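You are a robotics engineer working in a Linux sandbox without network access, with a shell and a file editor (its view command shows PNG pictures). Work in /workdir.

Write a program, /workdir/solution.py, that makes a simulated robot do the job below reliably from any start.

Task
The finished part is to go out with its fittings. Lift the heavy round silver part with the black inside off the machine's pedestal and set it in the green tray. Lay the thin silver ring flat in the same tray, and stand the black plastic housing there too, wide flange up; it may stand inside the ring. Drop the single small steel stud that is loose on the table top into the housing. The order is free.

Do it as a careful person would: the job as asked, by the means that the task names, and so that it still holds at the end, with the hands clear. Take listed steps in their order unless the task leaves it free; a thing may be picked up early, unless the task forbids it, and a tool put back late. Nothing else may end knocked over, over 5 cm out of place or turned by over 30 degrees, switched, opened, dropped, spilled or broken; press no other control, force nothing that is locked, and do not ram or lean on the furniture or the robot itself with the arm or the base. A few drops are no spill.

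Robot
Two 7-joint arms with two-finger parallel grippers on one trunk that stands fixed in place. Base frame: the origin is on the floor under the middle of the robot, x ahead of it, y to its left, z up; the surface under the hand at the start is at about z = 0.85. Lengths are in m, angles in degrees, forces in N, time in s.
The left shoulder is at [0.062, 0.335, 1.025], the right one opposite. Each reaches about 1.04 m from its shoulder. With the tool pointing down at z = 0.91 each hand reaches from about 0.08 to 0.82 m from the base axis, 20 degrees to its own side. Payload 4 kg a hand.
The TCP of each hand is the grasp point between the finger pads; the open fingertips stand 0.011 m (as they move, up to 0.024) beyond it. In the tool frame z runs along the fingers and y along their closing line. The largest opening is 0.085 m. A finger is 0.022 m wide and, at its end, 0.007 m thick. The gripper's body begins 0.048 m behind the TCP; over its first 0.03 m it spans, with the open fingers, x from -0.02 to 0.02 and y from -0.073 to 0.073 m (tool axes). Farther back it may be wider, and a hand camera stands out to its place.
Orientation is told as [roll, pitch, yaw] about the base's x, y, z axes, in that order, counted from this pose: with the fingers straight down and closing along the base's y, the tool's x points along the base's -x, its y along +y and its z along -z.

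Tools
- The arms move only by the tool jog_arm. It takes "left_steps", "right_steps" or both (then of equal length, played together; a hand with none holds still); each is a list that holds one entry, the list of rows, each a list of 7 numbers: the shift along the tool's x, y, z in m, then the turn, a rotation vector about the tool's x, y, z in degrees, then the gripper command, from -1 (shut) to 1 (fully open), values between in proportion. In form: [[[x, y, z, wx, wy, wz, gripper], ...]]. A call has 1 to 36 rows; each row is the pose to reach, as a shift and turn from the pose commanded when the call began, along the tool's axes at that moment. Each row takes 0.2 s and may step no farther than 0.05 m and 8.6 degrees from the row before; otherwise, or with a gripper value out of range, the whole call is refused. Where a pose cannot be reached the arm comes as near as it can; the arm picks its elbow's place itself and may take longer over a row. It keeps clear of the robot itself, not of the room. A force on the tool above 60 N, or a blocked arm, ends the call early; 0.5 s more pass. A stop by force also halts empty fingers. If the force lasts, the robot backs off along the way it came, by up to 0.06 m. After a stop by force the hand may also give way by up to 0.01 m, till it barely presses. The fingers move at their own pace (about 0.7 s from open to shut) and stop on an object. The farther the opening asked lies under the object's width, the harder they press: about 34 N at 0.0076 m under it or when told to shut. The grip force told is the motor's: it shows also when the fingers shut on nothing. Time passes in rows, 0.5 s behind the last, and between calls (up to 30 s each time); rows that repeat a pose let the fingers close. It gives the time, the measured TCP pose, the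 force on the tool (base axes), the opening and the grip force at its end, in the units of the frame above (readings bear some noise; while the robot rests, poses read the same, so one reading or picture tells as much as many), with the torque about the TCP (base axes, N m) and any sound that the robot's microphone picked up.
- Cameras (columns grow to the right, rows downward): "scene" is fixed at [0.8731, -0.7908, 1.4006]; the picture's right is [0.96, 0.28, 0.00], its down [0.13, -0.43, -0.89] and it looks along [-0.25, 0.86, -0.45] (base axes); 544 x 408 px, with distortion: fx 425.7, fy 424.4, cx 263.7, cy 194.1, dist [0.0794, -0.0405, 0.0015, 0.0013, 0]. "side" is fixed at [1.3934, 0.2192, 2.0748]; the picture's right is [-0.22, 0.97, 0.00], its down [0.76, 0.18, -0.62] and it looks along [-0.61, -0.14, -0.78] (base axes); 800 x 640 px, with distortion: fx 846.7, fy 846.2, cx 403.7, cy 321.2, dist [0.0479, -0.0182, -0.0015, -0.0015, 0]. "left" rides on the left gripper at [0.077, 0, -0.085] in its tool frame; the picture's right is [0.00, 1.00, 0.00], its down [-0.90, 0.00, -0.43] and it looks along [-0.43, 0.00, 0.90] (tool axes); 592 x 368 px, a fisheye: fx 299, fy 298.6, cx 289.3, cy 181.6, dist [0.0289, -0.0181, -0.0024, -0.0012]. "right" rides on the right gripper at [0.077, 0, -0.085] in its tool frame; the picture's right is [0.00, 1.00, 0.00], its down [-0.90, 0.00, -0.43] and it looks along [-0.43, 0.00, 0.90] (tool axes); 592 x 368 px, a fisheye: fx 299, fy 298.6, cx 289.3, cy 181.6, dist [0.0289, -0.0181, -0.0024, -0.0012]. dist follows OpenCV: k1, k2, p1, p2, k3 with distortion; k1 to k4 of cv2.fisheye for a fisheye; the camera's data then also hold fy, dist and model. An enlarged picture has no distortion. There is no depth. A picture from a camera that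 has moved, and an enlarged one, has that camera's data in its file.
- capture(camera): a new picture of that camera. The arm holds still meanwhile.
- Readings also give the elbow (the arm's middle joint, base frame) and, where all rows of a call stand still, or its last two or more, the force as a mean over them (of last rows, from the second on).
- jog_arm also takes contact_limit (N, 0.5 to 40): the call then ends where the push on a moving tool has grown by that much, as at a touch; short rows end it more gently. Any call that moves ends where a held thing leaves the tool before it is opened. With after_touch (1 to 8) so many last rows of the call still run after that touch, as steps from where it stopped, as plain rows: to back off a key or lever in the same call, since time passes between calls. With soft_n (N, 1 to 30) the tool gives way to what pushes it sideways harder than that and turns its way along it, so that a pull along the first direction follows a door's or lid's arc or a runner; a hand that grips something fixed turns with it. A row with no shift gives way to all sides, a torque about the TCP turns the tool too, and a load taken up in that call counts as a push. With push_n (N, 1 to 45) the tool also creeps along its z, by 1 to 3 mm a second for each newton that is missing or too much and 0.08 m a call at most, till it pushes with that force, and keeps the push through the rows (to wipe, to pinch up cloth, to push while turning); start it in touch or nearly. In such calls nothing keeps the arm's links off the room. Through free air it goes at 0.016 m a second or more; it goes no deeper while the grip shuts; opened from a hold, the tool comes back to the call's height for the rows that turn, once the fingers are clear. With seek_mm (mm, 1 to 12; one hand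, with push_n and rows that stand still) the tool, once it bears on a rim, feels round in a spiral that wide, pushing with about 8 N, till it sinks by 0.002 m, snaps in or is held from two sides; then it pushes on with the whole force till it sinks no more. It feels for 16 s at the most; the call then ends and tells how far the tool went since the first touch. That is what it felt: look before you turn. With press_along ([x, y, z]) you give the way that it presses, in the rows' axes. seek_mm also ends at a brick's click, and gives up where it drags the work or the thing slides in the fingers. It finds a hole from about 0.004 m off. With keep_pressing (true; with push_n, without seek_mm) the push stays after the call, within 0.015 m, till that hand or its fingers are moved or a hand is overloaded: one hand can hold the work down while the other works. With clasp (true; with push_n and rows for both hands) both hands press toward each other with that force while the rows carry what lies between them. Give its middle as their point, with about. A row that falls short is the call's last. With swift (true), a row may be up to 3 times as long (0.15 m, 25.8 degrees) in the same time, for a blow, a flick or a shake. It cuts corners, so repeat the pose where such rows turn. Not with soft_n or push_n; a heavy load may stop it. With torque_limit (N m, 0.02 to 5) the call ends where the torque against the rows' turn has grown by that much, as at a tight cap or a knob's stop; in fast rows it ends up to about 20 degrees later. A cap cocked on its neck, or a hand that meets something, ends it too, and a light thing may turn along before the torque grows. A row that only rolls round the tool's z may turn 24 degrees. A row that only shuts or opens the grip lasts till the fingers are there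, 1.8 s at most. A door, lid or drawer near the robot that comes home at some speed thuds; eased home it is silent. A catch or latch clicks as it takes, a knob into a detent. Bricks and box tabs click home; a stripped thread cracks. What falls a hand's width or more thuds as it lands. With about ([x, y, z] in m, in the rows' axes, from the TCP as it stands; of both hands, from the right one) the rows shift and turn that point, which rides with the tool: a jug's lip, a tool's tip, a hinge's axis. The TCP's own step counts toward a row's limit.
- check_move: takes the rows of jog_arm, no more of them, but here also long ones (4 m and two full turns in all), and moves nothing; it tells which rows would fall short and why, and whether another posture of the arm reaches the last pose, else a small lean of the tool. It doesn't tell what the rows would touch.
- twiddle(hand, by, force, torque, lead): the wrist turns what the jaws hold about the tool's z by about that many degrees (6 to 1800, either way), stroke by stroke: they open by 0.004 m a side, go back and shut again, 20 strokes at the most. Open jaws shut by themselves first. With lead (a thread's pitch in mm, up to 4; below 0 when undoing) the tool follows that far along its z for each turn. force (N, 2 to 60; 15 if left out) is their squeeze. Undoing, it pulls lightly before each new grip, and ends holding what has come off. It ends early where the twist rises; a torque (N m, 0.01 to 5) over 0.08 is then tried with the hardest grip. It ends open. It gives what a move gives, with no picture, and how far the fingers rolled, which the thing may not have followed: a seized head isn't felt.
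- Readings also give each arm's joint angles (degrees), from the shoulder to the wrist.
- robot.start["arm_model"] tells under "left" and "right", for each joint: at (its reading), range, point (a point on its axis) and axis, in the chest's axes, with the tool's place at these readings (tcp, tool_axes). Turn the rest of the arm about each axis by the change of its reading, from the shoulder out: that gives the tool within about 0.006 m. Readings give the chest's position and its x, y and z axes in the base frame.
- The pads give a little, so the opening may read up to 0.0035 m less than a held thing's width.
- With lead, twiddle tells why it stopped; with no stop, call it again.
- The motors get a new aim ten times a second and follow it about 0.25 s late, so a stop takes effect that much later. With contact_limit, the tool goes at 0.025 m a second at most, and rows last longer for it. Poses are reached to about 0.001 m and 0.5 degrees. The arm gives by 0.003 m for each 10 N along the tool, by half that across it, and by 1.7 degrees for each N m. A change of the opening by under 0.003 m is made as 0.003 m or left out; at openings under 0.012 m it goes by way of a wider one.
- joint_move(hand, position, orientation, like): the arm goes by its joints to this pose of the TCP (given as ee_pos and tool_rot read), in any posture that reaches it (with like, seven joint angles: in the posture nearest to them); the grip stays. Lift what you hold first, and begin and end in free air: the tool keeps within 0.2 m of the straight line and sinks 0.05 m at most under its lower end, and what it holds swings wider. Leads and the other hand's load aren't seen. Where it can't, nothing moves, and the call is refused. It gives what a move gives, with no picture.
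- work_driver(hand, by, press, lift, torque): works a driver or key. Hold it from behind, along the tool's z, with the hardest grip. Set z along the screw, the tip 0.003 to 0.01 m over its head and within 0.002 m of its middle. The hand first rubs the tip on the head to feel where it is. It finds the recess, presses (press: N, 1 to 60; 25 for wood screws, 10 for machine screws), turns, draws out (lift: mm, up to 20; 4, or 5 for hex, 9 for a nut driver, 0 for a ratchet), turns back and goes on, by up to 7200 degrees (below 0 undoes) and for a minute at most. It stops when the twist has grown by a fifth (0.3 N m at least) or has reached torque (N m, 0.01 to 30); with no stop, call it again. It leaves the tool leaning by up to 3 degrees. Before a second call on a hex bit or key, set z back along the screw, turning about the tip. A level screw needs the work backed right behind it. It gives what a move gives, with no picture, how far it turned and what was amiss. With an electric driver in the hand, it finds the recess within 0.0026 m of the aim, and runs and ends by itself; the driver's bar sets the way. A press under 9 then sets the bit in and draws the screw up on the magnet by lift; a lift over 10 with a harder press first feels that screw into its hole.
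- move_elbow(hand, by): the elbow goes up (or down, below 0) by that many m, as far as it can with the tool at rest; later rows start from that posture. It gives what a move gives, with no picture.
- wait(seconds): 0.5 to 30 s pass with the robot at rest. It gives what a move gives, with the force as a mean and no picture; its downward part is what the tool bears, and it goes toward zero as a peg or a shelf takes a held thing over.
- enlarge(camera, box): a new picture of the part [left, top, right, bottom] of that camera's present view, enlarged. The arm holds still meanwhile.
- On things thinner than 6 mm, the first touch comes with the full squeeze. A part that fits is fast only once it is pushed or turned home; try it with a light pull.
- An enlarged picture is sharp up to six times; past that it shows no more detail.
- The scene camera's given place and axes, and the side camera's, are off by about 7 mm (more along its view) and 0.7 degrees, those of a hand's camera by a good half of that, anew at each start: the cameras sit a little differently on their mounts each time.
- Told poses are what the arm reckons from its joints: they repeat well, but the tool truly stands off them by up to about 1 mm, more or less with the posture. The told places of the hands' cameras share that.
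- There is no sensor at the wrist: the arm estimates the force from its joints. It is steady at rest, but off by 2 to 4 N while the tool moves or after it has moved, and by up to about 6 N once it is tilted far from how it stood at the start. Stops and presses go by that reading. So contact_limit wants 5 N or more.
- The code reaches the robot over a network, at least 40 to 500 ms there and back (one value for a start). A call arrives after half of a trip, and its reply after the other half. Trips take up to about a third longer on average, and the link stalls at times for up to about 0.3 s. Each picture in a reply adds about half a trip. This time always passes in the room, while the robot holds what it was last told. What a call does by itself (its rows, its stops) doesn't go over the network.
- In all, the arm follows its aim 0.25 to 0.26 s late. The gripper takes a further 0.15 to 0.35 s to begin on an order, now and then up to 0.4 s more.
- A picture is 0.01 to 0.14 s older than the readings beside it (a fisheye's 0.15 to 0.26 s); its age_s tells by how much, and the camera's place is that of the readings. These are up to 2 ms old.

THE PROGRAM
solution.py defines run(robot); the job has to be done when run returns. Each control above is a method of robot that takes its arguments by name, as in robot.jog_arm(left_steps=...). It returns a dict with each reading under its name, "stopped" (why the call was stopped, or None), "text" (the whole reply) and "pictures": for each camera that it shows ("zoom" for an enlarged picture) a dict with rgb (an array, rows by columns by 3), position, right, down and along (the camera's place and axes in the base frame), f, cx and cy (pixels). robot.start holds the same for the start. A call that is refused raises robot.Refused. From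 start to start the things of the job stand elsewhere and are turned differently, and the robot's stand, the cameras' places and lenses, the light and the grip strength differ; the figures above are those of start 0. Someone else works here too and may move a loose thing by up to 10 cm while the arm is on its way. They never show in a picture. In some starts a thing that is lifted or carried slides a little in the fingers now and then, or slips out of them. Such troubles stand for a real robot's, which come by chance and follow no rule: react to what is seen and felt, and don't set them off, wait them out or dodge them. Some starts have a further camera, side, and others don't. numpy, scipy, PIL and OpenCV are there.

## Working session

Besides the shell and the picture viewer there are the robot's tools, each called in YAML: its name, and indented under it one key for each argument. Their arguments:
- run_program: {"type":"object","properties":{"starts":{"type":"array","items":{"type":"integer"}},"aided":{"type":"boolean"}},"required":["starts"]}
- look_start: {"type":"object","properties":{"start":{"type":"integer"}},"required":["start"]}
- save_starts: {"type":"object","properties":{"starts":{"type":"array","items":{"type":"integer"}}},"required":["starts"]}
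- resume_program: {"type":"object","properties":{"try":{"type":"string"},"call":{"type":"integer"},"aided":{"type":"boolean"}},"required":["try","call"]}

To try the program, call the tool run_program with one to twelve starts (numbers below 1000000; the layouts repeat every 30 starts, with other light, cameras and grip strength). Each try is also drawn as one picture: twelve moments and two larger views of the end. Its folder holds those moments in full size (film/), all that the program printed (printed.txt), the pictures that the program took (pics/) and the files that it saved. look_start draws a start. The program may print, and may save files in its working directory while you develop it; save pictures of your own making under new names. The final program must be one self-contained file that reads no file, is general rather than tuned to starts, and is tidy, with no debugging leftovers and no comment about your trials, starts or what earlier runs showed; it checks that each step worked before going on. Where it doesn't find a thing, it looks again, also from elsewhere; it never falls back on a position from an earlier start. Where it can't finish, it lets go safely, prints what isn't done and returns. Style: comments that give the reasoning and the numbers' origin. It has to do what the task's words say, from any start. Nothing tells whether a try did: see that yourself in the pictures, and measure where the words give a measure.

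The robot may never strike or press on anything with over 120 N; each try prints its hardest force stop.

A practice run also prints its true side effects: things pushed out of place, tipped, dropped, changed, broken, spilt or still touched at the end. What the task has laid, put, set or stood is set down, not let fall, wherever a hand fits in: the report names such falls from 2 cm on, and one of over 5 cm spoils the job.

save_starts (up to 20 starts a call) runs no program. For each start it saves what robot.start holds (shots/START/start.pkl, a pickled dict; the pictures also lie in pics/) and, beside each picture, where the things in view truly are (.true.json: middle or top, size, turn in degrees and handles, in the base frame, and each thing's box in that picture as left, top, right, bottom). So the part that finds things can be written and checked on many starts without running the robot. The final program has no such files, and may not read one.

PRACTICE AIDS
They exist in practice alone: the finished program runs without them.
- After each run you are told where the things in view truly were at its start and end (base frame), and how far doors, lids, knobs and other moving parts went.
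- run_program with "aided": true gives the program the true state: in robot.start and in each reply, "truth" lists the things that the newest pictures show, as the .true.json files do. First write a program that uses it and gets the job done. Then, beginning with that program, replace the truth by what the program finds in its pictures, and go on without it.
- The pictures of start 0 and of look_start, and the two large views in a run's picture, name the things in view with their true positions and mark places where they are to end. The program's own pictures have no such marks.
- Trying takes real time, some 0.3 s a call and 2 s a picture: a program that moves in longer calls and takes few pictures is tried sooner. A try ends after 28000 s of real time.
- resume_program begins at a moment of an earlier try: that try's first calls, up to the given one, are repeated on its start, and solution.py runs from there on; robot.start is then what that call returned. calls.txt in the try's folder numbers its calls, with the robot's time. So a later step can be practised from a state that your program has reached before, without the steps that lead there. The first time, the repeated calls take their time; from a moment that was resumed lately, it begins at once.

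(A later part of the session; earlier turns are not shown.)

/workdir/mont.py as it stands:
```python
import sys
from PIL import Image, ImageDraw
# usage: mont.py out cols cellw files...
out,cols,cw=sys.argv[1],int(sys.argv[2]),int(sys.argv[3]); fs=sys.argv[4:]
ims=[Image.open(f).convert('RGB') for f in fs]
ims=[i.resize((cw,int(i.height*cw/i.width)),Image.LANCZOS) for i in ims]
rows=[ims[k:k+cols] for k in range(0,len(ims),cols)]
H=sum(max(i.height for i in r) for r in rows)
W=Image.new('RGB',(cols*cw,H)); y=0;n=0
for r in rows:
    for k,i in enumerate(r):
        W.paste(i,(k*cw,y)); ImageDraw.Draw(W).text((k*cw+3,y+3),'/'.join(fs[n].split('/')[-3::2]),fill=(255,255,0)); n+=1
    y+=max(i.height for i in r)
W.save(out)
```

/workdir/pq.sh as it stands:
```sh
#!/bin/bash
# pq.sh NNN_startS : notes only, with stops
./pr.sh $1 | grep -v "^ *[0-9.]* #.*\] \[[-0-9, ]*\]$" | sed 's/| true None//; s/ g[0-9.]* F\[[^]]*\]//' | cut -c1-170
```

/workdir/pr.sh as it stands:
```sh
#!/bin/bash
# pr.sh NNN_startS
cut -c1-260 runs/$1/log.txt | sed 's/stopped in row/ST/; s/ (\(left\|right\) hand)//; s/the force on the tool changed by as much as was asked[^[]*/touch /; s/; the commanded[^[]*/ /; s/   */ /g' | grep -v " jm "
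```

```bash
cd /workdir && ls && cat mk.sh && wc -l src/*.py && awk 'length>120' src/*.py
```

```text
__pycache__
astdiff.py
bench.py
cam.py
cap.py
debug.py
dev.py
dg.sh
ds.py
e1.py
e10.py
e11.py
e12.py
e13.py
e2.py
e3.py
e4.py
e5.py
e6.py
e7.py
e8.py
e9.py
g1.py
g10.py
g11.py
g2.py
g3.py
g4.py
g5.py
g6.py
g7.py
g8.py
g9.py
h1.py
h2.py
h3.py
h4.py
h5.py
h6.py
k1.py
k2.py
k3.py
kin.py
lib0.py
m.png
mk.sh
mont.py
off.py
pd.sh
pics
pq.sh
pr.sh
runs
s1.py
s2.py
s3.py
s4.py
shots
solution.py
src
src_v1
src_v2
src_v3
src_v4
src_v5
src_v6
src_v7
src_v8
start0
t1.py
t10.py
t11.py
t12.py
t13.py
t14.py
t15.py
t16.py
t17.py
t18.py
t19.py
t2.py
t20.py
t21.py
t3.py
t4.py
t5.py
t6.py
t7.py
t8.py
t9.py
tidy.py
truth.py
v
x1.py
x10.py
x11.py
x12.py
x13.py
x14.py
x15.py
x16.py
x17.py
x18.py
x2.py
x3.py
x4.py
x5.py
x6.py
x7.py
x8.py
x9.py
#!/bin/bash
cat src/core.py src/vision.py src/arm.py src/job.py "$@" > solution.py; python3 -m py_compile solution.py
  188 src/arm.py
  159 src/core.py
  608 src/job.py
  216 src/vision.py
 1171 total
```

```bash
cd /workdir && cat src/job.py
```

```text
# ---------------------------------------------------------------------------------------------------- the job

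ATTEMPTS = 10            # for each thing; a slip, a miss or a move by someone else costs one
FAR, NEAR = 0.27, 0.16   # from the TCP to what is looked at: to see 0.22 m round about, and to measure to a millimetre
# The tray is 0.344 long inside. The ring (0.168 across) with the housing in it takes one half and the part (0.15) the
# other; the housing's flange stands out over the ring, so it is set a little toward the end. Places are in tray axes.
RING_RADIUS, PART_RADIUS = 0.084, 0.075
RING_PLACE, HOUSING_PLACE, PART_PLACE = (np.array([along, 0, TRAY_FLOOR]) for along in (0.082, 0.087, -0.089))
BESIDE = np.array([0.29, 0, 0])  # room on the table beyond each end of the tray
CARRY = 0.046            # a thing's foot goes this far over the table: 22 mm over the tray's rim, and no long fall
SURE = 0.62              # the support that a pose is trusted from; a thing in plain sight has 0.8 to 1
STUD_SCORE = 0.15        # steel is 20 to 60 % lighter than the table about it, the table's own blotches under 10 %
ASKEW = 15               # the tilt up to which the housing falls back on its foot with room to spare
MACHINE = 0.73           # the x at which the machine begins, with its cable chain
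HOMEWARD = 203           # the azimuth from the pedestal along which the load on the right shoulder falls fastest
CHAIN_TOP, PEDESTAL = 0.944, 0.962  # the heights of the cable chain's top, and of the part's foot on the pedestal
HUB, HUB_WIDTH = 0.04 * UP, 0.062   # the part's hub; the part itself is wider than the jaws open
PART_TOUCH = 22                     # the part is down once its weight of 14 N is off the hand, and 8 N more
# The openings at which the fingers stop in a good grip.
HUB_WIDTHS = 0.059, 0.066           # less, and they have only the hub's rounded edge
RING_WIDTHS = 0.004, 0.013          # the ring's domed wall is 10 mm across
FLANGE_WIDTHS = 0.02, 0.036         # the housing's flange is 31 mm from bore to rim
STUD_WIDTHS = 0.004, 0.024          # from the stud's shank to its length


def on_machine(point):
    return point[0] > MACHINE and point[2] > CHAIN_TOP - 0.02


def best_sighting(view, shape, foot, radius):
    """The thing's pose in one picture, standing or fallen over, or None. Half an outline is worth a closer look."""
    pose, share = best_fit([view], shape, search(view, shape, shape.standing(foot), radius, 3), TILTED)
    if share < 0.7:
        tipped = [guess for tip in shape.tips for guess in search(view, shape, shape.tipped(foot, *tip), radius, 2)]
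        pose, share = best_fit([view], shape, [pose, *tipped], TILTED)
    return pose if share > 0.5 else None


def tray_in(view, middle):
    """The tray's pose in one picture, with its x toward the robot's left, or None."""
    guess = search(view, TRAY, TRAY.standing(at(middle, TABLE)), 0.22)[0]
    tray = fit([view], TRAY, TRAY.whole, guess, TURNED, (0.012, 0.006, 0.003))
    return upright(tray.origin, tray.yaw % 180) if support([view], TRAY, tray) > 0.3 else None


def unmoved(view, shape, pose):
    """Whether the thing is still within 7 mm of its pose; about that much room the open fingers leave on each side."""
    seen = fit([view], shape, shape.whole, pose, SHIFTED)
    return apart(seen.origin, pose.origin) < 0.007 and support([view], shape, seen) > 0.4


def hoses_inside(views, ring):
    """Whether all views show yellow hose within the ring, 6 mm clear of its bead, which mirrors a hose nearby."""
    inside = plan_grid(ring(RING.middle), 0.068, 0.001)
    yellow = np.min([view.sample("yellow", inside) for view in views], 0) > 0.25
    return np.any(yellow & (np.linalg.norm(inside - ring(RING.middle), axis=-1) < 0.068))


def lifted(pose):
    """The pose level and at carrying height."""
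    return upright(at(pose.origin, TABLE + CARRY), pose.yaw)


class Job:
    """The steps of the job, and what is known about the things so far."""

    def __init__(self, robot):
        self.right, self.left = Arm(robot, "right"), Arm(robot, "left")
        self.tray = None
        self.poses = {}       # where each thing was last
        self.pedestal = None  # where the part was first seen on the machine

    def other(self, arm):
        return self.left if arm is self.right else self.right

    # ------------------------------------------------------------------------------------------------ the tray

    def calibrate(self, arm):
        """Find the tray and how the hand's camera sits, from four views at different turns and heights."""
        self.other(arm).stand_by()
        for spot in ([0.36, 0], [0.36, 0.12 * arm.outward], [0.44, -0.08 * arm.outward]):
            views = [arm.look_at(at(spot, TABLE + TRAY_RIM), 180, FAR)]
            tray = tray_in(views[0], spot)
            if tray is None:
                continue
            views.append(arm.look_at(tray([-0.11 * arm.outward, -0.04, TRAY_RIM]), 180, 0.13))
            views.append(arm.look_at(tray([0.13 * arm.outward, 0, TRAY_RIM]), arm.rolls[0], 0.09))
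            views.append(arm.look_at(tray([0, 0.03, TRAY_RIM]), arm.rolls[1], FAR))
            tray = fit(views, TRAY, TRAY.whole, tray, TURNED, (0.016, 0.008, 0.004, 0.002, 0.002), calibrate=True)
            if support(views, TRAY, tray) > 0.75:
                arm.mount, self.tray = views[0].mount, tray
                return
        raise Trouble("the green tray was not found")

    def watch_tray(self, arm):
        """Follow the tray if 4 cm2 of green show well outside it. From so far off, small differences mean nothing."""
        view = arm.look()
        grid = plan_grid(self.tray(TRAY.middle), 0.3, 0.002)
        stray = np.sum((view.sample("green", grid) > 0.25) & (self.wall_distance(grid) > 0.03))
        if stray > 100:
            self.tray = tray_in(view, self.tray.origin) or self.tray

    def wall_distance(self, points):
        """Level distance from the middle of the tray's 8 mm wall; below zero inside."""
        beyond = np.abs(self.tray.local(points)[..., :2]) - (TRAY_ROOM + 0.004)
        return np.linalg.norm(np.maximum(beyond, 0), axis=-1) + np.minimum(beyond.max(-1), 0)

    def floor_under(self, point):
        return PEDESTAL if on_machine(point) else TABLE + TRAY_FLOOR * (self.wall_distance(point) < 0)

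    def squeeze(self, hand, opening):
        """By how much the fingertips come nearer than 4 mm to the tray's wall. One that is beyond it would grip it."""
        corners = [[x, side * (opening / 2 + y), fingertip(opening)]
                   for x in (-0.011, 0.011) for y in (0, 0.008) for side in (-1, 1)]
        return max(0.008 - np.min(np.sign(self.wall_distance(hand.origin)) * self.wall_distance(hand(corners))), 0)

    def in_tray(self, pose, radius):
        """Whether a round thing rests level on the tray's floor."""
        return pose.tilt < 0.1 and self.wall_distance(pose.origin) < -radius

    def in_own_half(self, pose, radius):
        """The same for the ring or the housing, which also have to leave the part 3 mm of room."""
        return self.in_tray(pose, radius - 0.002) and self.tray.local(pose.origin)[0] > 0.0725

    # ------------------------------------------------------------------------------------------------ finding

    def measure(self, views, shape, guess):
        """A thing's pose from enlarged views, or None. It may lie on something, as on the tray's rim. What is level
        within the fit's scatter counts as level."""
        middle = guess(shape.middle)
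        foot = at(middle, self.floor_under(guess.origin))
        near = [shape.standing(foot + height * UP) for height in (0, TRAY_RIM / 2, TRAY_RIM)]
        near += [swung(guess.raised(height), middle, (-8, -4, 0, 4, 8)) for height in (-0.008, 0, 0.008)]
        starts = [guess] + [search(views[0], shape, guesses, 0.03)[0] for guesses in near]
        pose, share = best_fit(views, shape, [best_fit(views, shape, starts, TILTED)[0]], TILTED)
        if share < SURE:
            return None
        floor = self.floor_under(pose.origin)
        if pose.tilt < 4.5 and abs(pose.origin[2] - floor) < 0.007:
            pose = fit(views, shape, shape.whole, upright(at(pose(shape.middle), floor), pose.yaw), SHIFTED)
        self.poses[shape] = pose
        if shape is RING and hoses_inside(views, pose):
            raise Trouble("the ring lies round hoses that go into the table, and cannot be taken without undoing them")
        return pose

    def find(self, arm, shape, spots):
        """Look where the thing was last, then at the other spots, each from two sides; measure it from close by."""
        last = [np.minimum(self.poses[shape].origin, [MACHINE - 0.07, 1, 1])] if shape in self.poses else []
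        for spot in last + spots:
            for roll in arm.rolls[::-1]:
                view = arm.look_at(at(spot, TABLE + shape.middle[2]), roll, FAR)
                guess = best_sighting(view, shape, at(spot, TABLE), 0.22)
                if guess is None:
                    continue
                middle = guess(shape.middle)
                front = middle + 0.07 * at((guess @ shape.face).axes[:, 2], 0)  # a slanting face shows toward one side
                views = [arm.zoom(arm.look_at(front, side, NEAR), middle, 0.11) for side in arm.rolls]
                pose = self.measure(views, shape, guess)
                if pose:
                    return pose
        raise Trouble(f"the {shape.name} was not found")

    # ------------------------------------------------------------------------------------------------ handling

    def grasp(self, arm, hand, widths, short=0.005):
        """Feel the way to the pose `hand`, or to a touch at most `short` before it, and shut. False, with the fingers
        open and back where they were, if they do not stop at a width within `widths`."""
        start, opening = arm.aim, arm.opening
        if arm.feel(hand, TOUCH) < short:
            arm.jaws(0)
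            if widths[0] < arm.width < widths[1]:
                return True
            arm.jaws(opening)
        arm.move(start, step=0.01)
        return False

    def pick(self, arm, hand, away, opening, widths, still_there, short=0.005):
        """Go to `away` from the pose `hand`, see that nobody has moved the thing meanwhile, and grasp it."""
        arm.opening = opening
        return (arm.travel(hand.moved_to(hand.origin + away)) and still_there(arm.look())
                and self.grasp(arm, hand, widths, short))

    def in_hand(self, arm, shape, grip):
        """The grip as it is now. Things slide in the fingers, mostly by swinging down about them."""
        expected = arm.hand @ grip.inverse()
        views = [arm.zoom(arm.look(), expected(shape.middle), 0.1)]
        near = [swung(expected.raised(-slid), arm.hand.origin, angles)
                for slid in (0, 0.007, 0.014) for angles in (range(-12, 13, 4), range(-48, 49, 6))]
        starts = [expected] + [search(views[0], shape, guesses, 0.015)[0] for guesses in near]
        poses = [fit(views, shape, shape.whole, start, FREE) for start in starts]
        pose = max(poses, key=lambda pose: support(views, shape, pose))
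        return pose.inverse() @ arm.hand if support(views, shape, pose) > SURE else grip

    def bring(self, arm, shape, grip, path, place, yaw, steady=None):
        """Carry a thing through the poses `path` to over `place` (tray axes), and there aim it anew; where the way
        ends early, just level it. Gives the grip. The ring's bead shines too unevenly for an exact fit from so near."""

        def over_place():
            return upright(at(self.tray(place), TABLE + CARRY), yaw)

        arrived = all(arm.carry(pose @ grip, steady=steady) for pose in [*path, over_place()])
        if arm.holds():
            self.watch_tray(self.other(arm))
            grip = grip if shape is RING else self.in_hand(arm, shape, grip)
            if shape is not HOUSING or arm.held(grip).tilt < ASKEW:
                if arrived:
                    arm.carry(over_place() @ grip, steady=steady)
                else:
                    arm.carry(lifted(arm.held(grip)) @ grip)
        return grip

    def set_down(self, arm, shape, grip, opening, away, touch=8):
        """Set down what is still held, straight below the hand, and draw the fingers off by `away`."""
        if arm.holds():
            foot = arm.held(grip).origin
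            arm.feel(arm.aim.raised(self.floor_under(foot) - foot[2]), touch)
            arm.jaws(opening)
        self.poses[shape] = arm.hand @ grip.inverse()
        arm.move(arm.aim.moved_to(arm.aim.origin + away), step=0.01)

    # ------------------------------------------------------------------------------------------------ ring

    def ring_grip(self, ring, side):
        """Across the wall. The ring hangs level only where the pads bear on the wall's top and foot alike: so they
        stand upright at a tab, lean out with the domed wall elsewhere, and go 5 mm past its foot if they can."""
        foot, axes = 0.0785 * unit(side), tool(side - 90, 0 if side in RING_TABS else 7, toward=side)
        past = np.clip(ring(foot)[2] - self.floor_under(ring(foot)), 0, 0.005)
        return Pose(foot - (fingertip(0.025) - past) * axes[:, 2], axes)

    def ring_clears_tray(self, arm, grip):
        """A ring that has swung down in the fingers would push the light tray along. 8 degrees lower its middle by
        11 mm and its far side by 22 mm, to the height of the tray's rim."""
        ring = arm.held(grip)
        if self.wall_distance(ring.origin) > RING_RADIUS + 0.035:
            return True
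        seen = search(arm.look(), RING, swung(ring, arm.aim([0, 0, fingertip(0)]), range(-21, 22, 3)), 0.004)[0]
        return ring.origin[2] - seen.origin[2] < 0.0115

    def ring_side(self, ring, missed):
        """Where to take the ring. A tab gives the firmest hold, and the side toward the robot keeps the hand off the
        machine. The tray's wall may be in the way, and so may something else where grips have `missed`."""

        def cost(side):
            way, hand = (ring.yaw + side) % 360, ring @ self.ring_grip(ring, side)
            unfit = not 100 < way < 275 or any(apart(hand.origin, place) < 0.02 for place in missed)
            return abs(way - 195) + 80 * (side not in RING_TABS) + 1000 * unfit + 2e4 * self.squeeze(hand, 0.025)

        between_tabs = [side for side in range(0, 360, 3) if np.abs(wrap(side - RING_TABS)).min() > 20]
        return min([*RING_TABS, *between_tabs], key=cost)

    def lay_ring(self):
        """Lay the ring flat in the tray's left half."""
        arm, missed = self.right, []
        self.left.stand_by()
        for _ in range(ATTEMPTS):
            ring = self.find(arm, RING, [[0.58, -0.18], [0.42, -0.33], self.tray.origin])
            self.watch_tray(self.left)
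            if self.in_own_half(ring, RING_RADIUS):
                return
            side = self.ring_side(ring, missed)
< truncated lines 261-328 >
.... Toward the middle it is in the part's way."""
        return np.abs(wrap(yaw + LUG_SIDE - self.tray.yaw))

    def stand_housing(self):
        """Stand the housing inside the ring."""
        for _ in range(ATTEMPTS):
            housing = self.find_housing()
            if self.in_own_half(housing, 0.05) and self.lug_offset(housing.yaw) < 140:
                return
            self.move_housing(housing, HOUSING_PLACE)
        raise Trouble("the housing does not stand in the tray")

    # ------------------------------------------------------------------------------------------------ stud

    def open_table(self, points):
        """Where a loose stud can be: not on the machine, its hoses and sensors, the tray's rim, or the other things."""
        x, y = points[..., 0], points[..., 1]
        free = (x < MACHINE) & ((x < 0.56) | (y < -0.09)) & (np.abs(self.wall_distance(points)) > 0.008)
        for shape, pose in self.poses.items():
            free &= np.linalg.norm((points - pose.origin)[..., :2], axis=-1) > shape.radius + 0.02
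        return free

    def find_stud(self, places, missed):
        """The stud's head: a light spot that two close views agree on. One that was `missed` twice is no stud."""
        arm = self.right
        for spot in places:
            for roll in arm.rolls:
                grid = plan_grid(at(spot, TABLE + 0.012), 0.25, 0.001)
                misses = sum(np.linalg.norm(grid - place, axis=-1) < 0.02 for place in missed)
                score = stud_spots(arm.look_at(at(spot, TABLE), roll, FAR), grid) * self.open_table(grid) * (misses < 2)
                for peak in peaks(score, 2):
                    head = self.measure_stud(grid[peak]) if score[peak] > STUD_SCORE else None
                    if head is not None:
                        return head
        raise Trouble("the stud was not found")

    def measure_stud(self, guess):
        """The stud shows from 8 mm up when it lies, and at 20 mm when it stands. A glint shifts with the view."""
        arm, floor = self.right, self.floor_under(guess)
        views = [arm.zoom(arm.look_at(guess, roll, 0.13), guess, 0.05) for roll in arm.rolls]
        found = []
        for height in np.arange(0.008, 0.021, 0.002):
            grid = plan_grid(at(guess, floor + height), 0.04, 0.001)
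            score = np.sqrt(np.prod([np.maximum(stud_spots(view, grid), 0) for view in views], 0))
            found += [(score[peak], grid[peak]) for peak in peaks(score, 1)]
        score, head = max(found, key=lambda f: f[0])
        return head if score > STUD_SCORE else None

    def stud_grip(self, head):
        """The shut fingertips end 2.5 mm over the surface. Beside the tray's wall the pads take it off their middle."""
        hands = [Pose(at(head, self.floor_under(head) + 0.0265) + aside * unit(roll), tool(roll))
                 for aside in (0, 0.004, -0.004, 0.007, -0.007) for roll in self.tray.yaw + np.array([0, -90, -45, 45])]
        return min(hands, key=lambda hand: self.squeeze(hand, 0.05))

    def stud_inside(self):
        """Look straight down the housing's tube for 10 mm2 of something light on its black floor."""
        arm, floor = self.right, self.poses[HOUSING](TUBE + 0.012 * UP)
        grid = plan_grid(floor, 0.05, 0.001)
        score = spots(arm.zoom(arm.look_down(floor, 0.25), floor, 0.06), grid, 5)
        score = np.sort(score[np.linalg.norm(grid - floor, axis=-1) < 0.036])[-10]
        return score > 0.4

    def drop_stud(self):
        """Drop the stud into the housing. If it does not show there, it is looked for first below the hand."""
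        arm = self.right
        if HOUSING not in self.poses or self.poses[HOUSING].tilt > 20:
            raise Trouble("the stud has no standing housing to go into")
        self.left.stand_by()
        places, missed = [[0.42, -0.28], [0.42, -0.48], [0.52, -0.12], self.tray(PART_PLACE)], []
        for _ in range(ATTEMPTS):
            head = self.find_stud(places, missed)
            hand = self.stud_grip(head)

            def still_there(view):
                return stud_spots(view, plan_grid(head, 0.025, 0.001))[21:30, 21:30].max() > 0.1

            if not self.pick(arm, hand, 0.036 * UP, 0.05, STUD_WIDTHS, still_there):
                missed.append(head)
                continue
            # It is carried low as far as it can be, so that it would not bounce away if it slipped. It is let go with
            # the fingertips half way down the housing, whose bore (81 mm) gives the fingers room to open that far.
            housing = self.poses[HOUSING]
            beside, bore = housing.origin - 0.15 * self.tray.axes[:, 0], housing([0, 0, 0.06] + TUBE / 2)
            low = CLEAR_HEIGHT if PART in self.poses else TABLE + 0.06
            way = [hand.moved_to(at(point, height)) for point, height in
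                   ((head, low), (beside, low), (beside, CLEAR_HEIGHT), (bore, CLEAR_HEIGHT))]
            if arm.carry(*way) and unmoved(arm.look(), HOUSING, housing):
                if arm.feel(hand.moved_to(at(bore, housing.origin[2] + 0.067)), TOUCH) < 0.015:
                    arm.jaws(0.028)
                arm.move(way[-1], step=0.01)
            if arm.holds():  # the housing is not where it was: put the stud back and see to the housing first
                arm.carry(arm.aim.moved_to(way[2].origin), way[1], way[0])
                self.stand_housing()
                self.left.stand_by()
                continue
            places = [arm.hand.origin] + places
            if self.stud_inside():
                return
        raise Trouble("the stud is not in the housing")

    # ------------------------------------------------------------------------------------------------ part
    # The pedestal stands so far out that only leaning fingers reach it, and the shoulder can barely lift the part
    # there. The shoulder is loaded least with the elbow swung inward, down to 1.18 m.

    def find_on_machine(self):
        """The part's pose on the machine, or None."""
        arm = self.right

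        def look(point, back):
            arm.move(Pose(at(point - np.array([back, 0, 0]), 1.09), tool(0, 47)))
            return arm.look()

        arm.opening = FULL_OPENING
        if arm.aim.origin[0] < MACHINE:
            arm.travel(Pose([0.66, -0.11, 1.10], tool(0, 40)))
            arm.straighten(swing=45)
        for spot in np.array([[0.94, -0.11, PEDESTAL], [0.86, -0.12, PEDESTAL], [0.98, -0.15, PEDESTAL]]):
            view = look(spot, 0.14)
            guess = best_sighting(view, PART, spot, 0.14)
            if guess and on_machine(guess.origin):
                middle = guess(PART.middle)
                views = [arm.zoom(view, middle, 0.1)]
                views.append(arm.zoom(look(middle, 0.07), middle, 0.1))
                part = self.measure(views, PART, guess)
                if part and on_machine(part.origin):
                    arm.swing_elbow(1.18)
                    return part
        self.leave_machine(arm.aim.axes)
        return None

    def leave_machine(self, axes):
        """Straight back over the cable chain, till the hand has the orientation `axes`; then the fingers turn left, so
        that the wrist stays bent as the elbow comes up. False if the part is lost on the way."""
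        arm = self.right
        _, y, z = arm.aim.origin
        left = spin((35 - azimuth_of(axes[:, 2])) * UP) @ axes
        held = arm.carry(Pose([0.75, y, z], axes), Pose([0.62, y, z], left))
        if held and arm.elbow[2] < 1.35:
            arm.swing_elbow(1.38)
        return held

    def unseat_part(self, part):
        """The part's rim reaches 6 mm down round the pedestal. Its wall gives hold enough to ease it over that edge
        and to the pedestal's front, turned so that the gaps between the spokes suit the fingers."""
        arm = self.right
        # Across the wall (0.0645 from the axis) on the right side, where it runs the way that the fingers lean.
        hand = part @ turned(-part.yaw) @ Pose(0.0645 * unit(-102) - 0.004 * unit(-12) + 0.038 * UP, tool(-12, 52))
        arm.jaws(0.03)
        arm.move(hand.raised(0.049), step=0.02)
        if self.grasp(arm, hand, (0.012, 0.028), short=0.025):
            turn = spin(-wrap(part.yaw + 28, 60) * UP)
            goal = Pose(self.pedestal + 0.056 * unit(HOMEWARD) + 0.005 * UP, turn @ part.axes)
            arm.move(goal @ part.inverse() @ arm.aim, step=0.003, turn=2)
            arm.jaws(0.03)
            arm.move(arm.aim.raised(0.038), step=0.01)

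    def hub_grip(self, part):
        """The steepest grip on the hub that the arm can reach, or None. The fingers go between the spokes till their
        knuckles, 29 mm behind the TCP and 12 mm under it, lie on the rim: each 7 degrees of lean cost 4 mm of hold.
        The pads' lowest corner is set where the hub is widest."""
        for lean in range(32, 47, 2):
            cos, sin, _ = unit(lean)
            tcp = [0.011 * cos - fingertip(HUB_WIDTH) * sin - 0.002, 0, 0.0585 - 0.029 * cos + 0.012 * sin]
            grip = turned(wrap(part.yaw + 30, 60) - part.yaw) @ Pose(tcp, tool(0, lean))
            if self.right.reaches(part @ grip):
                return grip
        return None

    def leaning_yaw(self, grip, place):
        """The part's turn at `place` that puts the wrist, 0.2 m behind leaning fingers, at x = 0.42, free to bend."""
        heading = np.degrees(np.arccos(np.clip((self.tray(place)[0] - 0.42) / 0.2, -0.6, 0.6)))
        return heading - azimuth_of(grip.axes[:, 2])

    def lift_off_machine(self):
        """Keep pulling upward. While the hand does not follow, draw it in and lean it further, which brings the wrist
        nearer to the shoulder."""
        arm = self.right
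        top, stuck = arm.hand.origin[2] + 0.048, False
        for _ in range(20):
            shifted = at(arm.aim.origin + stuck * 0.005 * unit(HOMEWARD), arm.hand.origin[2] + 0.012)
            arm.move(Pose(shifted, spin([0, -2.6 * (stuck and arm.aim.tilt > 112), 0]) @ arm.aim.axes), step=0.006)
            stuck = arm.hand.origin[2] < arm.aim.origin[2] - 0.005
            if arm.width < 0.05 or arm.hand.origin[2] > top:
                break
        return arm.width > 0.05 and not stuck

    def take_from_machine(self, part, grip):
        """Take the part by its hub with leaning fingers, and bring it."""
        arm, hand = self.right, part @ grip
        arm.jaws(0.072)
        if arm.move(hand.moved_to(hand([0, 0, -0.06])), step=0.02) and self.grasp(arm, hand, HUB_WIDTHS, short=0.008):
            grip = part.inverse() @ arm.hand
            if self.lift_off_machine() and self.leave_machine((turned(part.yaw) @ grip).axes):
                yaw = self.leaning_yaw(grip, PART_PLACE)
                grip = self.bring(arm, PART, grip, [lifted(arm.held(grip))], PART_PLACE, yaw)
            self.set_down(arm, PART, grip, 0.072, 0.06 * UP, PART_TOUCH)

    def take_from_table(self, part, place):
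        """Take the part by its hub, each finger in a gap between two spokes, and bring it. The fingers go along its
        axis unless it lies too far out for that."""
        arm = self.right
        roll = min(part.yaw + 90 + np.arange(-300, 300, 60), key=lambda roll: abs(roll - 20))
        grip, yaw = Pose(0.033 * UP, tool(roll - part.yaw)), part.yaw
        if not arm.reaches(part @ grip.raised(0.07)) and self.hub_grip(part):
            grip = self.hub_grip(part)
            yaw = self.leaning_yaw(grip, place)
        hand = part @ grip
        away = -0.055 * hand.axes[:, 2]
        if self.pick(arm, hand, away, 0.074, HUB_WIDTHS, lambda view: unmoved(view, PART, part), short=0.008):
            grip = part.inverse() @ arm.hand
            clear = part @ upright(0.025 * UP)  # if it leans on the chain, it comes away from it before it is levelled
            foot = at(clear(HUB) - [0.04 * (part.tilt > 20), 0, 0], max(clear.origin[2], TABLE + CARRY))
            level = upright(foot, part.yaw)
            grip = self.bring(arm, PART, grip, [clear, level, lifted(level)], place, yaw)
            self.set_down(arm, PART, grip, 0.074, 0.06 * UP, PART_TOUCH)

    def make_room(self):
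        """If the ring has been pushed into the part's half, lift the housing out and lay both anew."""
        self.left.stand_by()
        if RING in self.poses and self.in_tray(self.poses[RING], 0.05) and not self.ring_in_place():
            self.move_housing(self.find_housing(), BESIDE)
            self.lay_ring()
            self.stand_housing()
            self.left.stand_by()

    def set_part(self):
        """Set the part in the tray's right half. Each round does the one thing that its present pose calls for."""
        arm = self.right
        self.left.stand_by()
        for _ in range(ATTEMPTS + 2):
            part = None
            if PART not in self.poses or self.poses[PART].origin[0] > MACHINE - 0.02:
                part = self.find_on_machine()
            if part is None:
                part = self.find(arm, PART, [[0.64, -0.17], self.tray.origin])
            self.watch_tray(self.left)
            if self.in_tray(part, PART_RADIUS - 0.002):
                return
            if self.pedestal is None and on_machine(part.origin):
                self.pedestal = part.origin
            if apart(part.origin, self.tray(PART_PLACE)) < 0.02:  # it rests on something in its place
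                self.take_from_table(part, -BESIDE)
                self.make_room()
            elif not on_machine(part.origin):
                self.take_from_table(part, PART_PLACE)
            elif apart(part.origin, self.pedestal) < 0.03 or self.hub_grip(part) is None:
                self.unseat_part(part)
            else:
                self.take_from_machine(part, self.hub_grip(part))
        raise Trouble("the round part is not in the tray")

    def look_over(self):
        """Setting the part down may have upset the housing, and with it the stud."""
        if not self.in_tray(self.find_housing(), 0.04):
            self.stand_housing()
        self.left.stand_by()
        if not self.stud_inside():
            self.drop_stud()


def run(robot):
    job = Job(robot)

    def attempt(what, step, *arguments):
        """A step that fails is named and the others go on."""
        try:
            step(*arguments)
            return True
        except (Trouble, robot.Refused) as trouble:
            print(f"Not done, {what}: {trouble}.")
            return False

    if all(attempt("the whole job", job.calibrate, arm) for arm in (job.left, job.right)):
        attempt("laying the ring", job.lay_ring)
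        attempt("standing the housing", job.stand_housing)
        attempt("dropping the stud", job.drop_stud)
        attempt("making room for the part", job.make_room)
        attempt("setting the part", job.set_part)
        attempt("the last check", job.look_over)
    for arm in (job.right, job.left):
        attempt(f"clearing the {arm.side} hand", arm.stand_by)
```

```bash
cd /workdir && ./mk.sh debug.py && sed -n 258,332p src/job.py
```

```text
            if self.in_own_half(ring, RING_RADIUS):
                return
            side = self.ring_side(ring, missed)
            grip = self.ring_grip(ring, side)
            if not self.pick(arm, ring @ grip, 0.036 * UP, 0.025, RING_WIDTHS, lambda view: unmoved(view, RING, ring)):
                missed.append(ring(grip.origin))
                continue
            # It comes in along the tray, clear of the hoses. There the outer finger has room only toward the middle.
            place, first, last = self.tray(RING_PLACE), (ring.yaw + side) % 360, min(self.tray.yaw + 160, 270)
            corner = upright([place[0], min(ring.origin[1], place[1]), TABLE + CARRY], (first + last) / 2 - side)
            self.bring(arm, RING, grip, [lifted(ring), corner], RING_PLACE, last - side,
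                       steady=lambda: self.ring_clears_tray(arm, grip))
            self.set_down(arm, RING, grip, 0.025, 0.036 * UP)
        raise Trouble("the ring does not lie in the tray")

    def ring_in_place(self):
        """Check the ring by the arc that shows beside the housing, seen from the part's half of the tray."""
        arm, laid = self.right, upright(self.poses[RING].origin, self.tray.yaw)
        views = [arm.zoom(arm.look_at(self.tray(PART_PLACE), 0, NEAR), laid([-0.05, 0, 0.016]), 0.09)]
        ring = fit(views, RING_ARC, RING_ARC.whole, *search(views[0], RING_ARC, [laid], 0.012), SHIFTED)
        return support(views, RING_ARC, ring) > 0.5 and self.in_own_half(ring, RING_RADIUS - 0.003)

    # ------------------------------------------------------------------------------------------------ housing

    def find_housing(self):
        self.right.stand_by()
        housing = self.find(self.left, HOUSING, [[0.40, 0.32], self.tray.origin, [0.35, 0.48]])
        self.watch_tray(self.right)
        return housing

    def housing_grip(self, housing):
        """One finger goes in the bore and one outside the rim, where the flange runs level across them and the tube
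        is hidden under it: so the bore's edge is pressed midway against the rim's wall, and the housing hangs level.
        Fallen over, it is taken at the top of its flange, beside the lug, by a hand that leans 22 degrees."""
        if housing.tilt < 25:
            return Pose([0, 0.056, 0.081], tool(180 + housing.yaw % 180 - housing.yaw))
        face = housing @ HOUSING.face
        off_lug = wrap(azimuth_of(face.axes[2]) - LUG_SIDE)
        side = LUG_SIDE + np.copysign(max(abs(off_lug), 24), off_lug)
        axes = min((tool(side + turn, max(face.tilt - 22, 10), toward=side + 180) for turn in (-90, 90)),
                   key=lambda axes: abs(self.left.lean_and_roll(face.axes @ axes)[1] - 310))
        return HOUSING.face @ Pose(0.056 * unit(side) - 0.015 * UP - 0.008 * axes[:, 2], axes)

    def move_housing(self, housing, place):
        """Take the housing and stand it at `place` (tray axes)."""
        arm, grip = self.left, self.housing_grip(housing)
        hand = housing @ grip
        away = -0.058 * hand.axes[:, 2]
        if not self.pick(arm, hand, away, 0.06, FLANGE_WIDTHS, lambda view: unmoved(view, HOUSING, housing)):
            return

        def bring(path, yaw):
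            """When the housing swings down, the fingers close in on it; hanging lower, it would drag the tray along."""
            width = arm.width
            return self.bring(arm, HOUSING, grip, path, place, yaw, lambda: arm.width > 0.85 * width)

        if housing.tilt < 25:
            turns = np.arange(180, 360, 5) - arm.lean_and_roll(hand.axes)[1]  # those that the wrist has room for
            turn = min(turns[self.lug_offset(housing.yaw + turns) < 115], key=abs)
            grip = bring([lifted(housing)], housing.yaw + turn)
        # If it hangs askew, only a leaning hand can stand it up. That is done high enough for it to swing clear, and
        # with the camera on the far side, where the wrist's joints have the most room.
        for _ in range(3):
            if arm.held(grip).tilt > ASKEW and arm.holds():
                high, yaw = at(arm.aim.origin, 1.02), -arm.lean_and_roll(grip.axes)[1]
                path = [hand @ grip.inverse() for hand in (arm.aim.moved_to(high), Pose(high, tool(arm.rolls[1])))]
                grip = bring(path + [lifted(upright(self.tray(place), yaw)).raised(0.035)], yaw)
        self.set_down(arm, HOUSING, grip, 0.054, -0.058 * arm.aim.axes[:, 2])

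    def lug_offset(self, yaw):
        """How far the housing's lug is turned from the tray's left end. Toward the middle it is in the part's way."""
        return np.abs(wrap(yaw + LUG_SIDE - self.tray.yaw))

    def stand_housing(self):
        """Stand the housing inside the ring."""
```

run_program:
  starts: [234]

```text
start 234: the program ran to its end; ended at 614 s after 344 calls; force stops 0; side effects: none; picture: runs/060_start234/film.png
truly, at the start (base frame, m): round part middle [0.93, -0.135, 0.992], turned -90.0 degrees; outfeed tray top [0.425, 0.0, 0.854], turned -90.0 degrees; bezel ring middle [0.655, -0.12, 0.865], turned -90.0 degrees; plastic housing middle [0.296, 0.285, 0.9], turned 170.0 degrees; spare stud middle [0.413, -0.331, 0.86], turned -161.0 degrees; outfeed tray middle [0.425, 0.0, 0.862], turned -90.0 degrees
truly, at the end (base frame, m): round part middle [0.424, -0.088, 0.884], turned 16.0 degrees; outfeed tray top [0.425, 0.0, 0.854], turned -90.0 degrees; bezel ring middle [0.424, 0.082, 0.869], turned 19.0 degrees; plastic housing middle [0.432, 0.082, 0.904], turned 173.0 degrees; spare stud middle [0.423, 0.083, 0.864], turned -114.0 degrees
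truly, parts that move: first chain link turns from -4 (shut) to 46 (open) degrees: 1.5 at the start, 1.5 to 2.7 on the way, 2.7 at the end; second chain link turns from -4 (shut) to 46 (open) degrees: -1.7 at the start, -4 to -1.7 on the way, -4 at the end; third chain link turns from -4 (shut) to 46 (open) degrees: 44.4 at the start, 44.4 to 45.4 on the way, 45.4 at the end; eighth chain link turns from -4 (shut) to 46 (open) degrees: 0 at the start, 0 to 0 on the way, 0 at the end; ninth chain link turns from -4 (shut) to 46 (open) degrees: 0 at the start, 0 to 0 on the way, 0 at the end; seventh chain link turns from -4 (shut) to 46 (open) degrees: -0 at the start, -0 to -0 on the way, -0 at the end; tenth chain link turns from -4 (shut) to 46 (open) degrees: 0 at the start, 0 to 0 on the way, 0 at the end; fourth chain link turns from -4 (shut) to 46 (open) degrees: 45.6 at the start, 45.6 to 45.6 on the way, 45.6 at the end
```

```bash
cd /workdir && ./pq.sh 060_start234 2>/dev/null | tail -40; cat runs/060_start234/printed.txt
```

```text
 102.4 droop ring: [ 0.5829 -0.1221 0.896 ] t0.0 y-70.9 0.0 0.0092 
 105.5 droop ring: [ 0.5529 -0.1199 0.896 ] t0.0 y-64.5 0.0 0.0092 
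 108.6 droop ring: [ 0.5299 -0.1216 0.896 ] t0.0 y-58.1 0.0 0.0092 
 111.8 droop ring: [ 0.5 -0.1211 0.896 ] t0.0 y-51.7 -0.0 0.0092 
 114.8 droop ring: [ 0.4692 -0.1206 0.896 ] t0.0 y-45.4 -0.0 0.0092 
 117.9 droop ring: [ 0.4394 -0.1203 0.896 ] t0.0 y-39.0 0.0 0.0092 
 120.8 droop ring: [ 0.4261 -0.1181 0.896 ] t0.0 y-35.8 0.0 0.0092 
 124.0 droop ring: [ 0.4295 -0.0887 0.896 ] t0.0 y-28.1 0.0 0.0092 
 127.9 droop ring: [ 0.4295 -0.0579 0.896 ] t0.0 y-20.3 -0.0 0.0092 
 131.7 droop ring: [ 0.4304 -0.0278 0.896 ] t0.0 y-12.6 -0.0 0.0092 
 134.8 droop ring: [0.4301 0.0033 0.896 ] t0.0 y-4.8 -0.0 0.0092 
 138.1 droop ring: [0.4289 0.0275 0.896 ] t0.0 y2.9 0.0 0.0092 
 141.2 droop ring: [0.4268 0.0545 0.896 ] t0.0 y10.6 0.0 0.0092 
 144.3 droop ring: [0.4241 0.0802 0.896 ] t0.0 y18.4 0.0 0.0092 
 163.8 sighting ring: [0.427 0.08 0.859] t1.7 y19.1 0.9375 
 174.8 measured ring: [0.426 0.0806 0.8538] t1.5 y19.3 0.9375 
 199.6 sighting housing: [0.2897 0.2888 0.849 ] t1.4 y-147.4 0.7317 
 211.6 measured housing: [0.2903 0.2869 0.8518] t1.5 y-147.1 1.0203 
 229.4 unmoved housing: [0.2899 0.291 0.85 ] t0.0 y-147.1 0.24 0.0036 
 237.3 sighting housing: [0.3472 0.2834 0.8504] t1.3 y-146.1 0.9193 
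 249.9 measured housing: [0.3468 0.2825 0.8516] t1.3 y-146.5 1.0163 
 264.3 unmoved housing: [0.3464 0.2835 0.85 ] t0.0 y-146.5 0.95 0.001 
 286.8 in hand housing: [0.4262 0.0822 0.8951] t1.5 y-143.2 1.0258 [-0.0015 -0.001 -0.0014] 
 306.2 sighting housing: [0.4295 0.0828 0.8554] t2.7 y-144.5 0.7293 
 318.0 measured housing: [0.4273 0.0834 0.8561] t1.6 y-144.7 0.9542 
 355.7 stud stud: [ 0.414 -0.332 0.87 ] t0.0 y0.0 [ 0.414 -0.333 0.862] 
 378.5 unmoved housing: [0.4265 0.0827 0.854 ] t0.0 y-144.7 0.98 0.0021 
 390.9 inside stud: None 1.0 
 398.1 arc ring: [0.4256 0.0764 0.854 ] t0.0 y89.9 1.0 1.0 
 405.4 sighting round part: [ 0.9273 -0.1377 0.964 ] t1.2 y12.0 0.85 
 409.4 measured round part: [ 0.9283 -0.1387 0.9623] t0.7 y132.1 0.8167 
 424.6 #257 r [ 0.912 -0.2016 1.013 ] [-0.2, 51.7, 168.1] w0.0304 ST 13: touch [40, 77, 103, 53, -90, 56, 4]
 438.0 sighting round part: [ 0.8827 -0.1498 0.9683] t6.0 y149.4 0.9083 
 441.7 measured round part: [ 0.884 -0.1505 0.9657] t6.5 y-30.3 0.8571 
 485.9 in hand round part: [ 0.4281 -0.0913 0.896 ] t2.8 y57.3 0.96 [ 0.0006 -0.0004 0.0024] 
 508.5 sighting round part: [ 0.4296 -0.0886 0.8612] t0.6 y177.8 0.8583 
 519.4 measured round part: [ 0.4275 -0.0883 0.8566] t0.7 y177.8 0.9417 
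 547.1 sighting housing: [0.4277 0.0828 0.8528] t2.3 y-144.8 0.7293 
 559.3 measured housing: [0.4274 0.0839 0.8558] t1.5 y-144.7 0.9711 
 598.0 inside stud: None 1.0 
```

View /workdir/runs/060_start234/film.png

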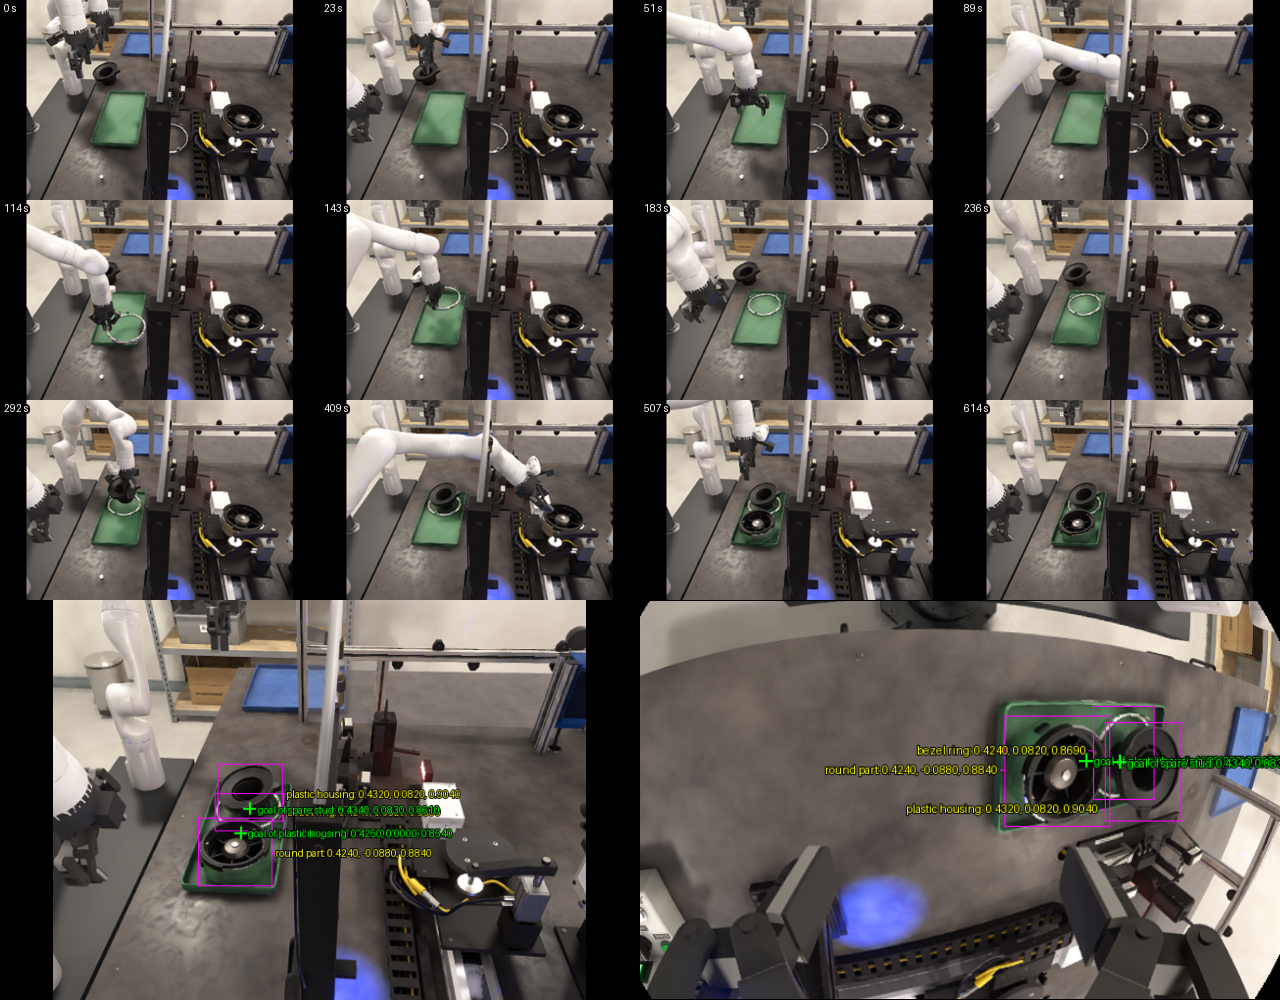

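```bash
cd /workdir && ls runs | tail -30; ls runs/054_*/ ; ls runs/054_*/pics | head -50; cat x16.py | head -80
```

```text
056_start182
056_start183
056_start185
056_start186
056_start187
056_start188
056_start189
056_start190
056_start191
056_start193
057_start194
057_start195
057_start196
057_start197
057_start200
057_start201
057_start202
057_start203
057_start204
057_start206
057_start207
057_start208
058_start197
058_start201
058_start204
058_start35
059_start201
059_start204
059_start95
060_start234
runs/054_start48/:
calls.txt
film
film.png
log.txt
pics
printed.txt
solution.py

runs/054_start55/:
calls.txt
film
film.png
log.txt
pics
printed.txt
solution.py
runs/054_start48/pics:
000_left.json
000_left.png
000_right.json
000_right.png
000_scene.json
000_scene.png
000_side.json
000_side.png
006_right.json
006_right.png
011_right.json
011_right.png
016_right.json
016_right.png
021_right.json
021_right.png
025_right.json
025_right.png
029_right.json
029_right.png
030_zoom.json
030_zoom.png
034_right.json
034_right.png
035_zoom.json
035_zoom.png
040_right.json
040_right.png
046_right.json
046_right.png
057_right.json
057_right.png
065_right.json
065_right.png
066_zoom.json
066_zoom.png
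077_right.json
077_right.png
082_right.json
082_right.png
083_zoom.json
083_zoom.png
090_right.json
090_right.png
091_zoom.json
091_zoom.png

runs/054_start55/pics:
000_left.json

_whole=_run
def _run(robot):
    rng=np.random.default_rng(int(robot.start['left_ee_pos'][0]*1e4))
    state={'stud':int(rng.integers(4,34)),'part':rng.uniform(0.0,0.16),'job':None,'n':0}
    play=Arm.play
    init=Job.__init__
    def newinit(s,r): init(s,r); state['job']=s
    Job.__init__=newinit
    def drop(arm,poses,n,touch,name,opening):
        play(arm,poses[:n+1],touch); _p('=== drop',name,'at',arm.hand.origin)
        arm.opening=opening; play(arm,[arm.aim]*3); arm.opening=0; play(arm,[arm.aim]*3)
        return False
    def patched(arm,poses,touch=None):
        job=state['job']
        if arm.side=='right' and arm.opening==0 and HOUSING in job.poses and len({tuple(p.origin) for p in poses})>1:
            if state['stud'] and 0.003<arm.width<0.025 and PART not in job.poses:
                if state['stud']<=len(poses):
                    n=state['stud']-1; state['stud']=None; return drop(arm,poses,n,touch,'stud',0.03)
                state['stud']-=len(poses)
            if state['part'] and arm.width>0.05:
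                near=[i for i,p in enumerate(poses) if apart(p.origin,job.tray(PART_PLACE))<state['part']+0.02 and p.origin[2]<0.97]
                if near: state['part']=None; return drop(arm,poses,near[0],touch,'part',0.07)
        return play(arm,poses,touch)
    Arm.play=patched
    _whole(robot)
```

```bash
cd /workdir && python3 mont.py m.png 2 640 runs/054_start55/pics/030_zoom.png runs/054_start55/pics/035_zoom.png runs/054_start55/pics/066_zoom.png runs/054_start55/pics/083_zoom.png 2>&1; ls runs/054_start55/pics | grep png
```

```text
Traceback (most recent call last):
  File "/workdir/mont.py", line 5, in <module>
    ims=[Image.open(f).convert('RGB') for f in fs]
         ~~~~~~~~~~^^^
FileNotFoundError: [Errno 2] No such file or directory: 'runs/054_start55/pics/030_zoom.png'
000_left.png
000_right.png
000_scene.png
000_side.png
006_right.png
009_right.png
014_right.png
018_right.png
023_right.png
027_right.png
028_zoom.png
032_right.png
033_zoom.png
042_right.png
048_right.png
059_right.png
062_right.png
063_zoom.png
074_right.png
082_right.png
083_zoom.png
094_right.png
103_right.png
112_right.png
118_right.png
119_zoom.png
```

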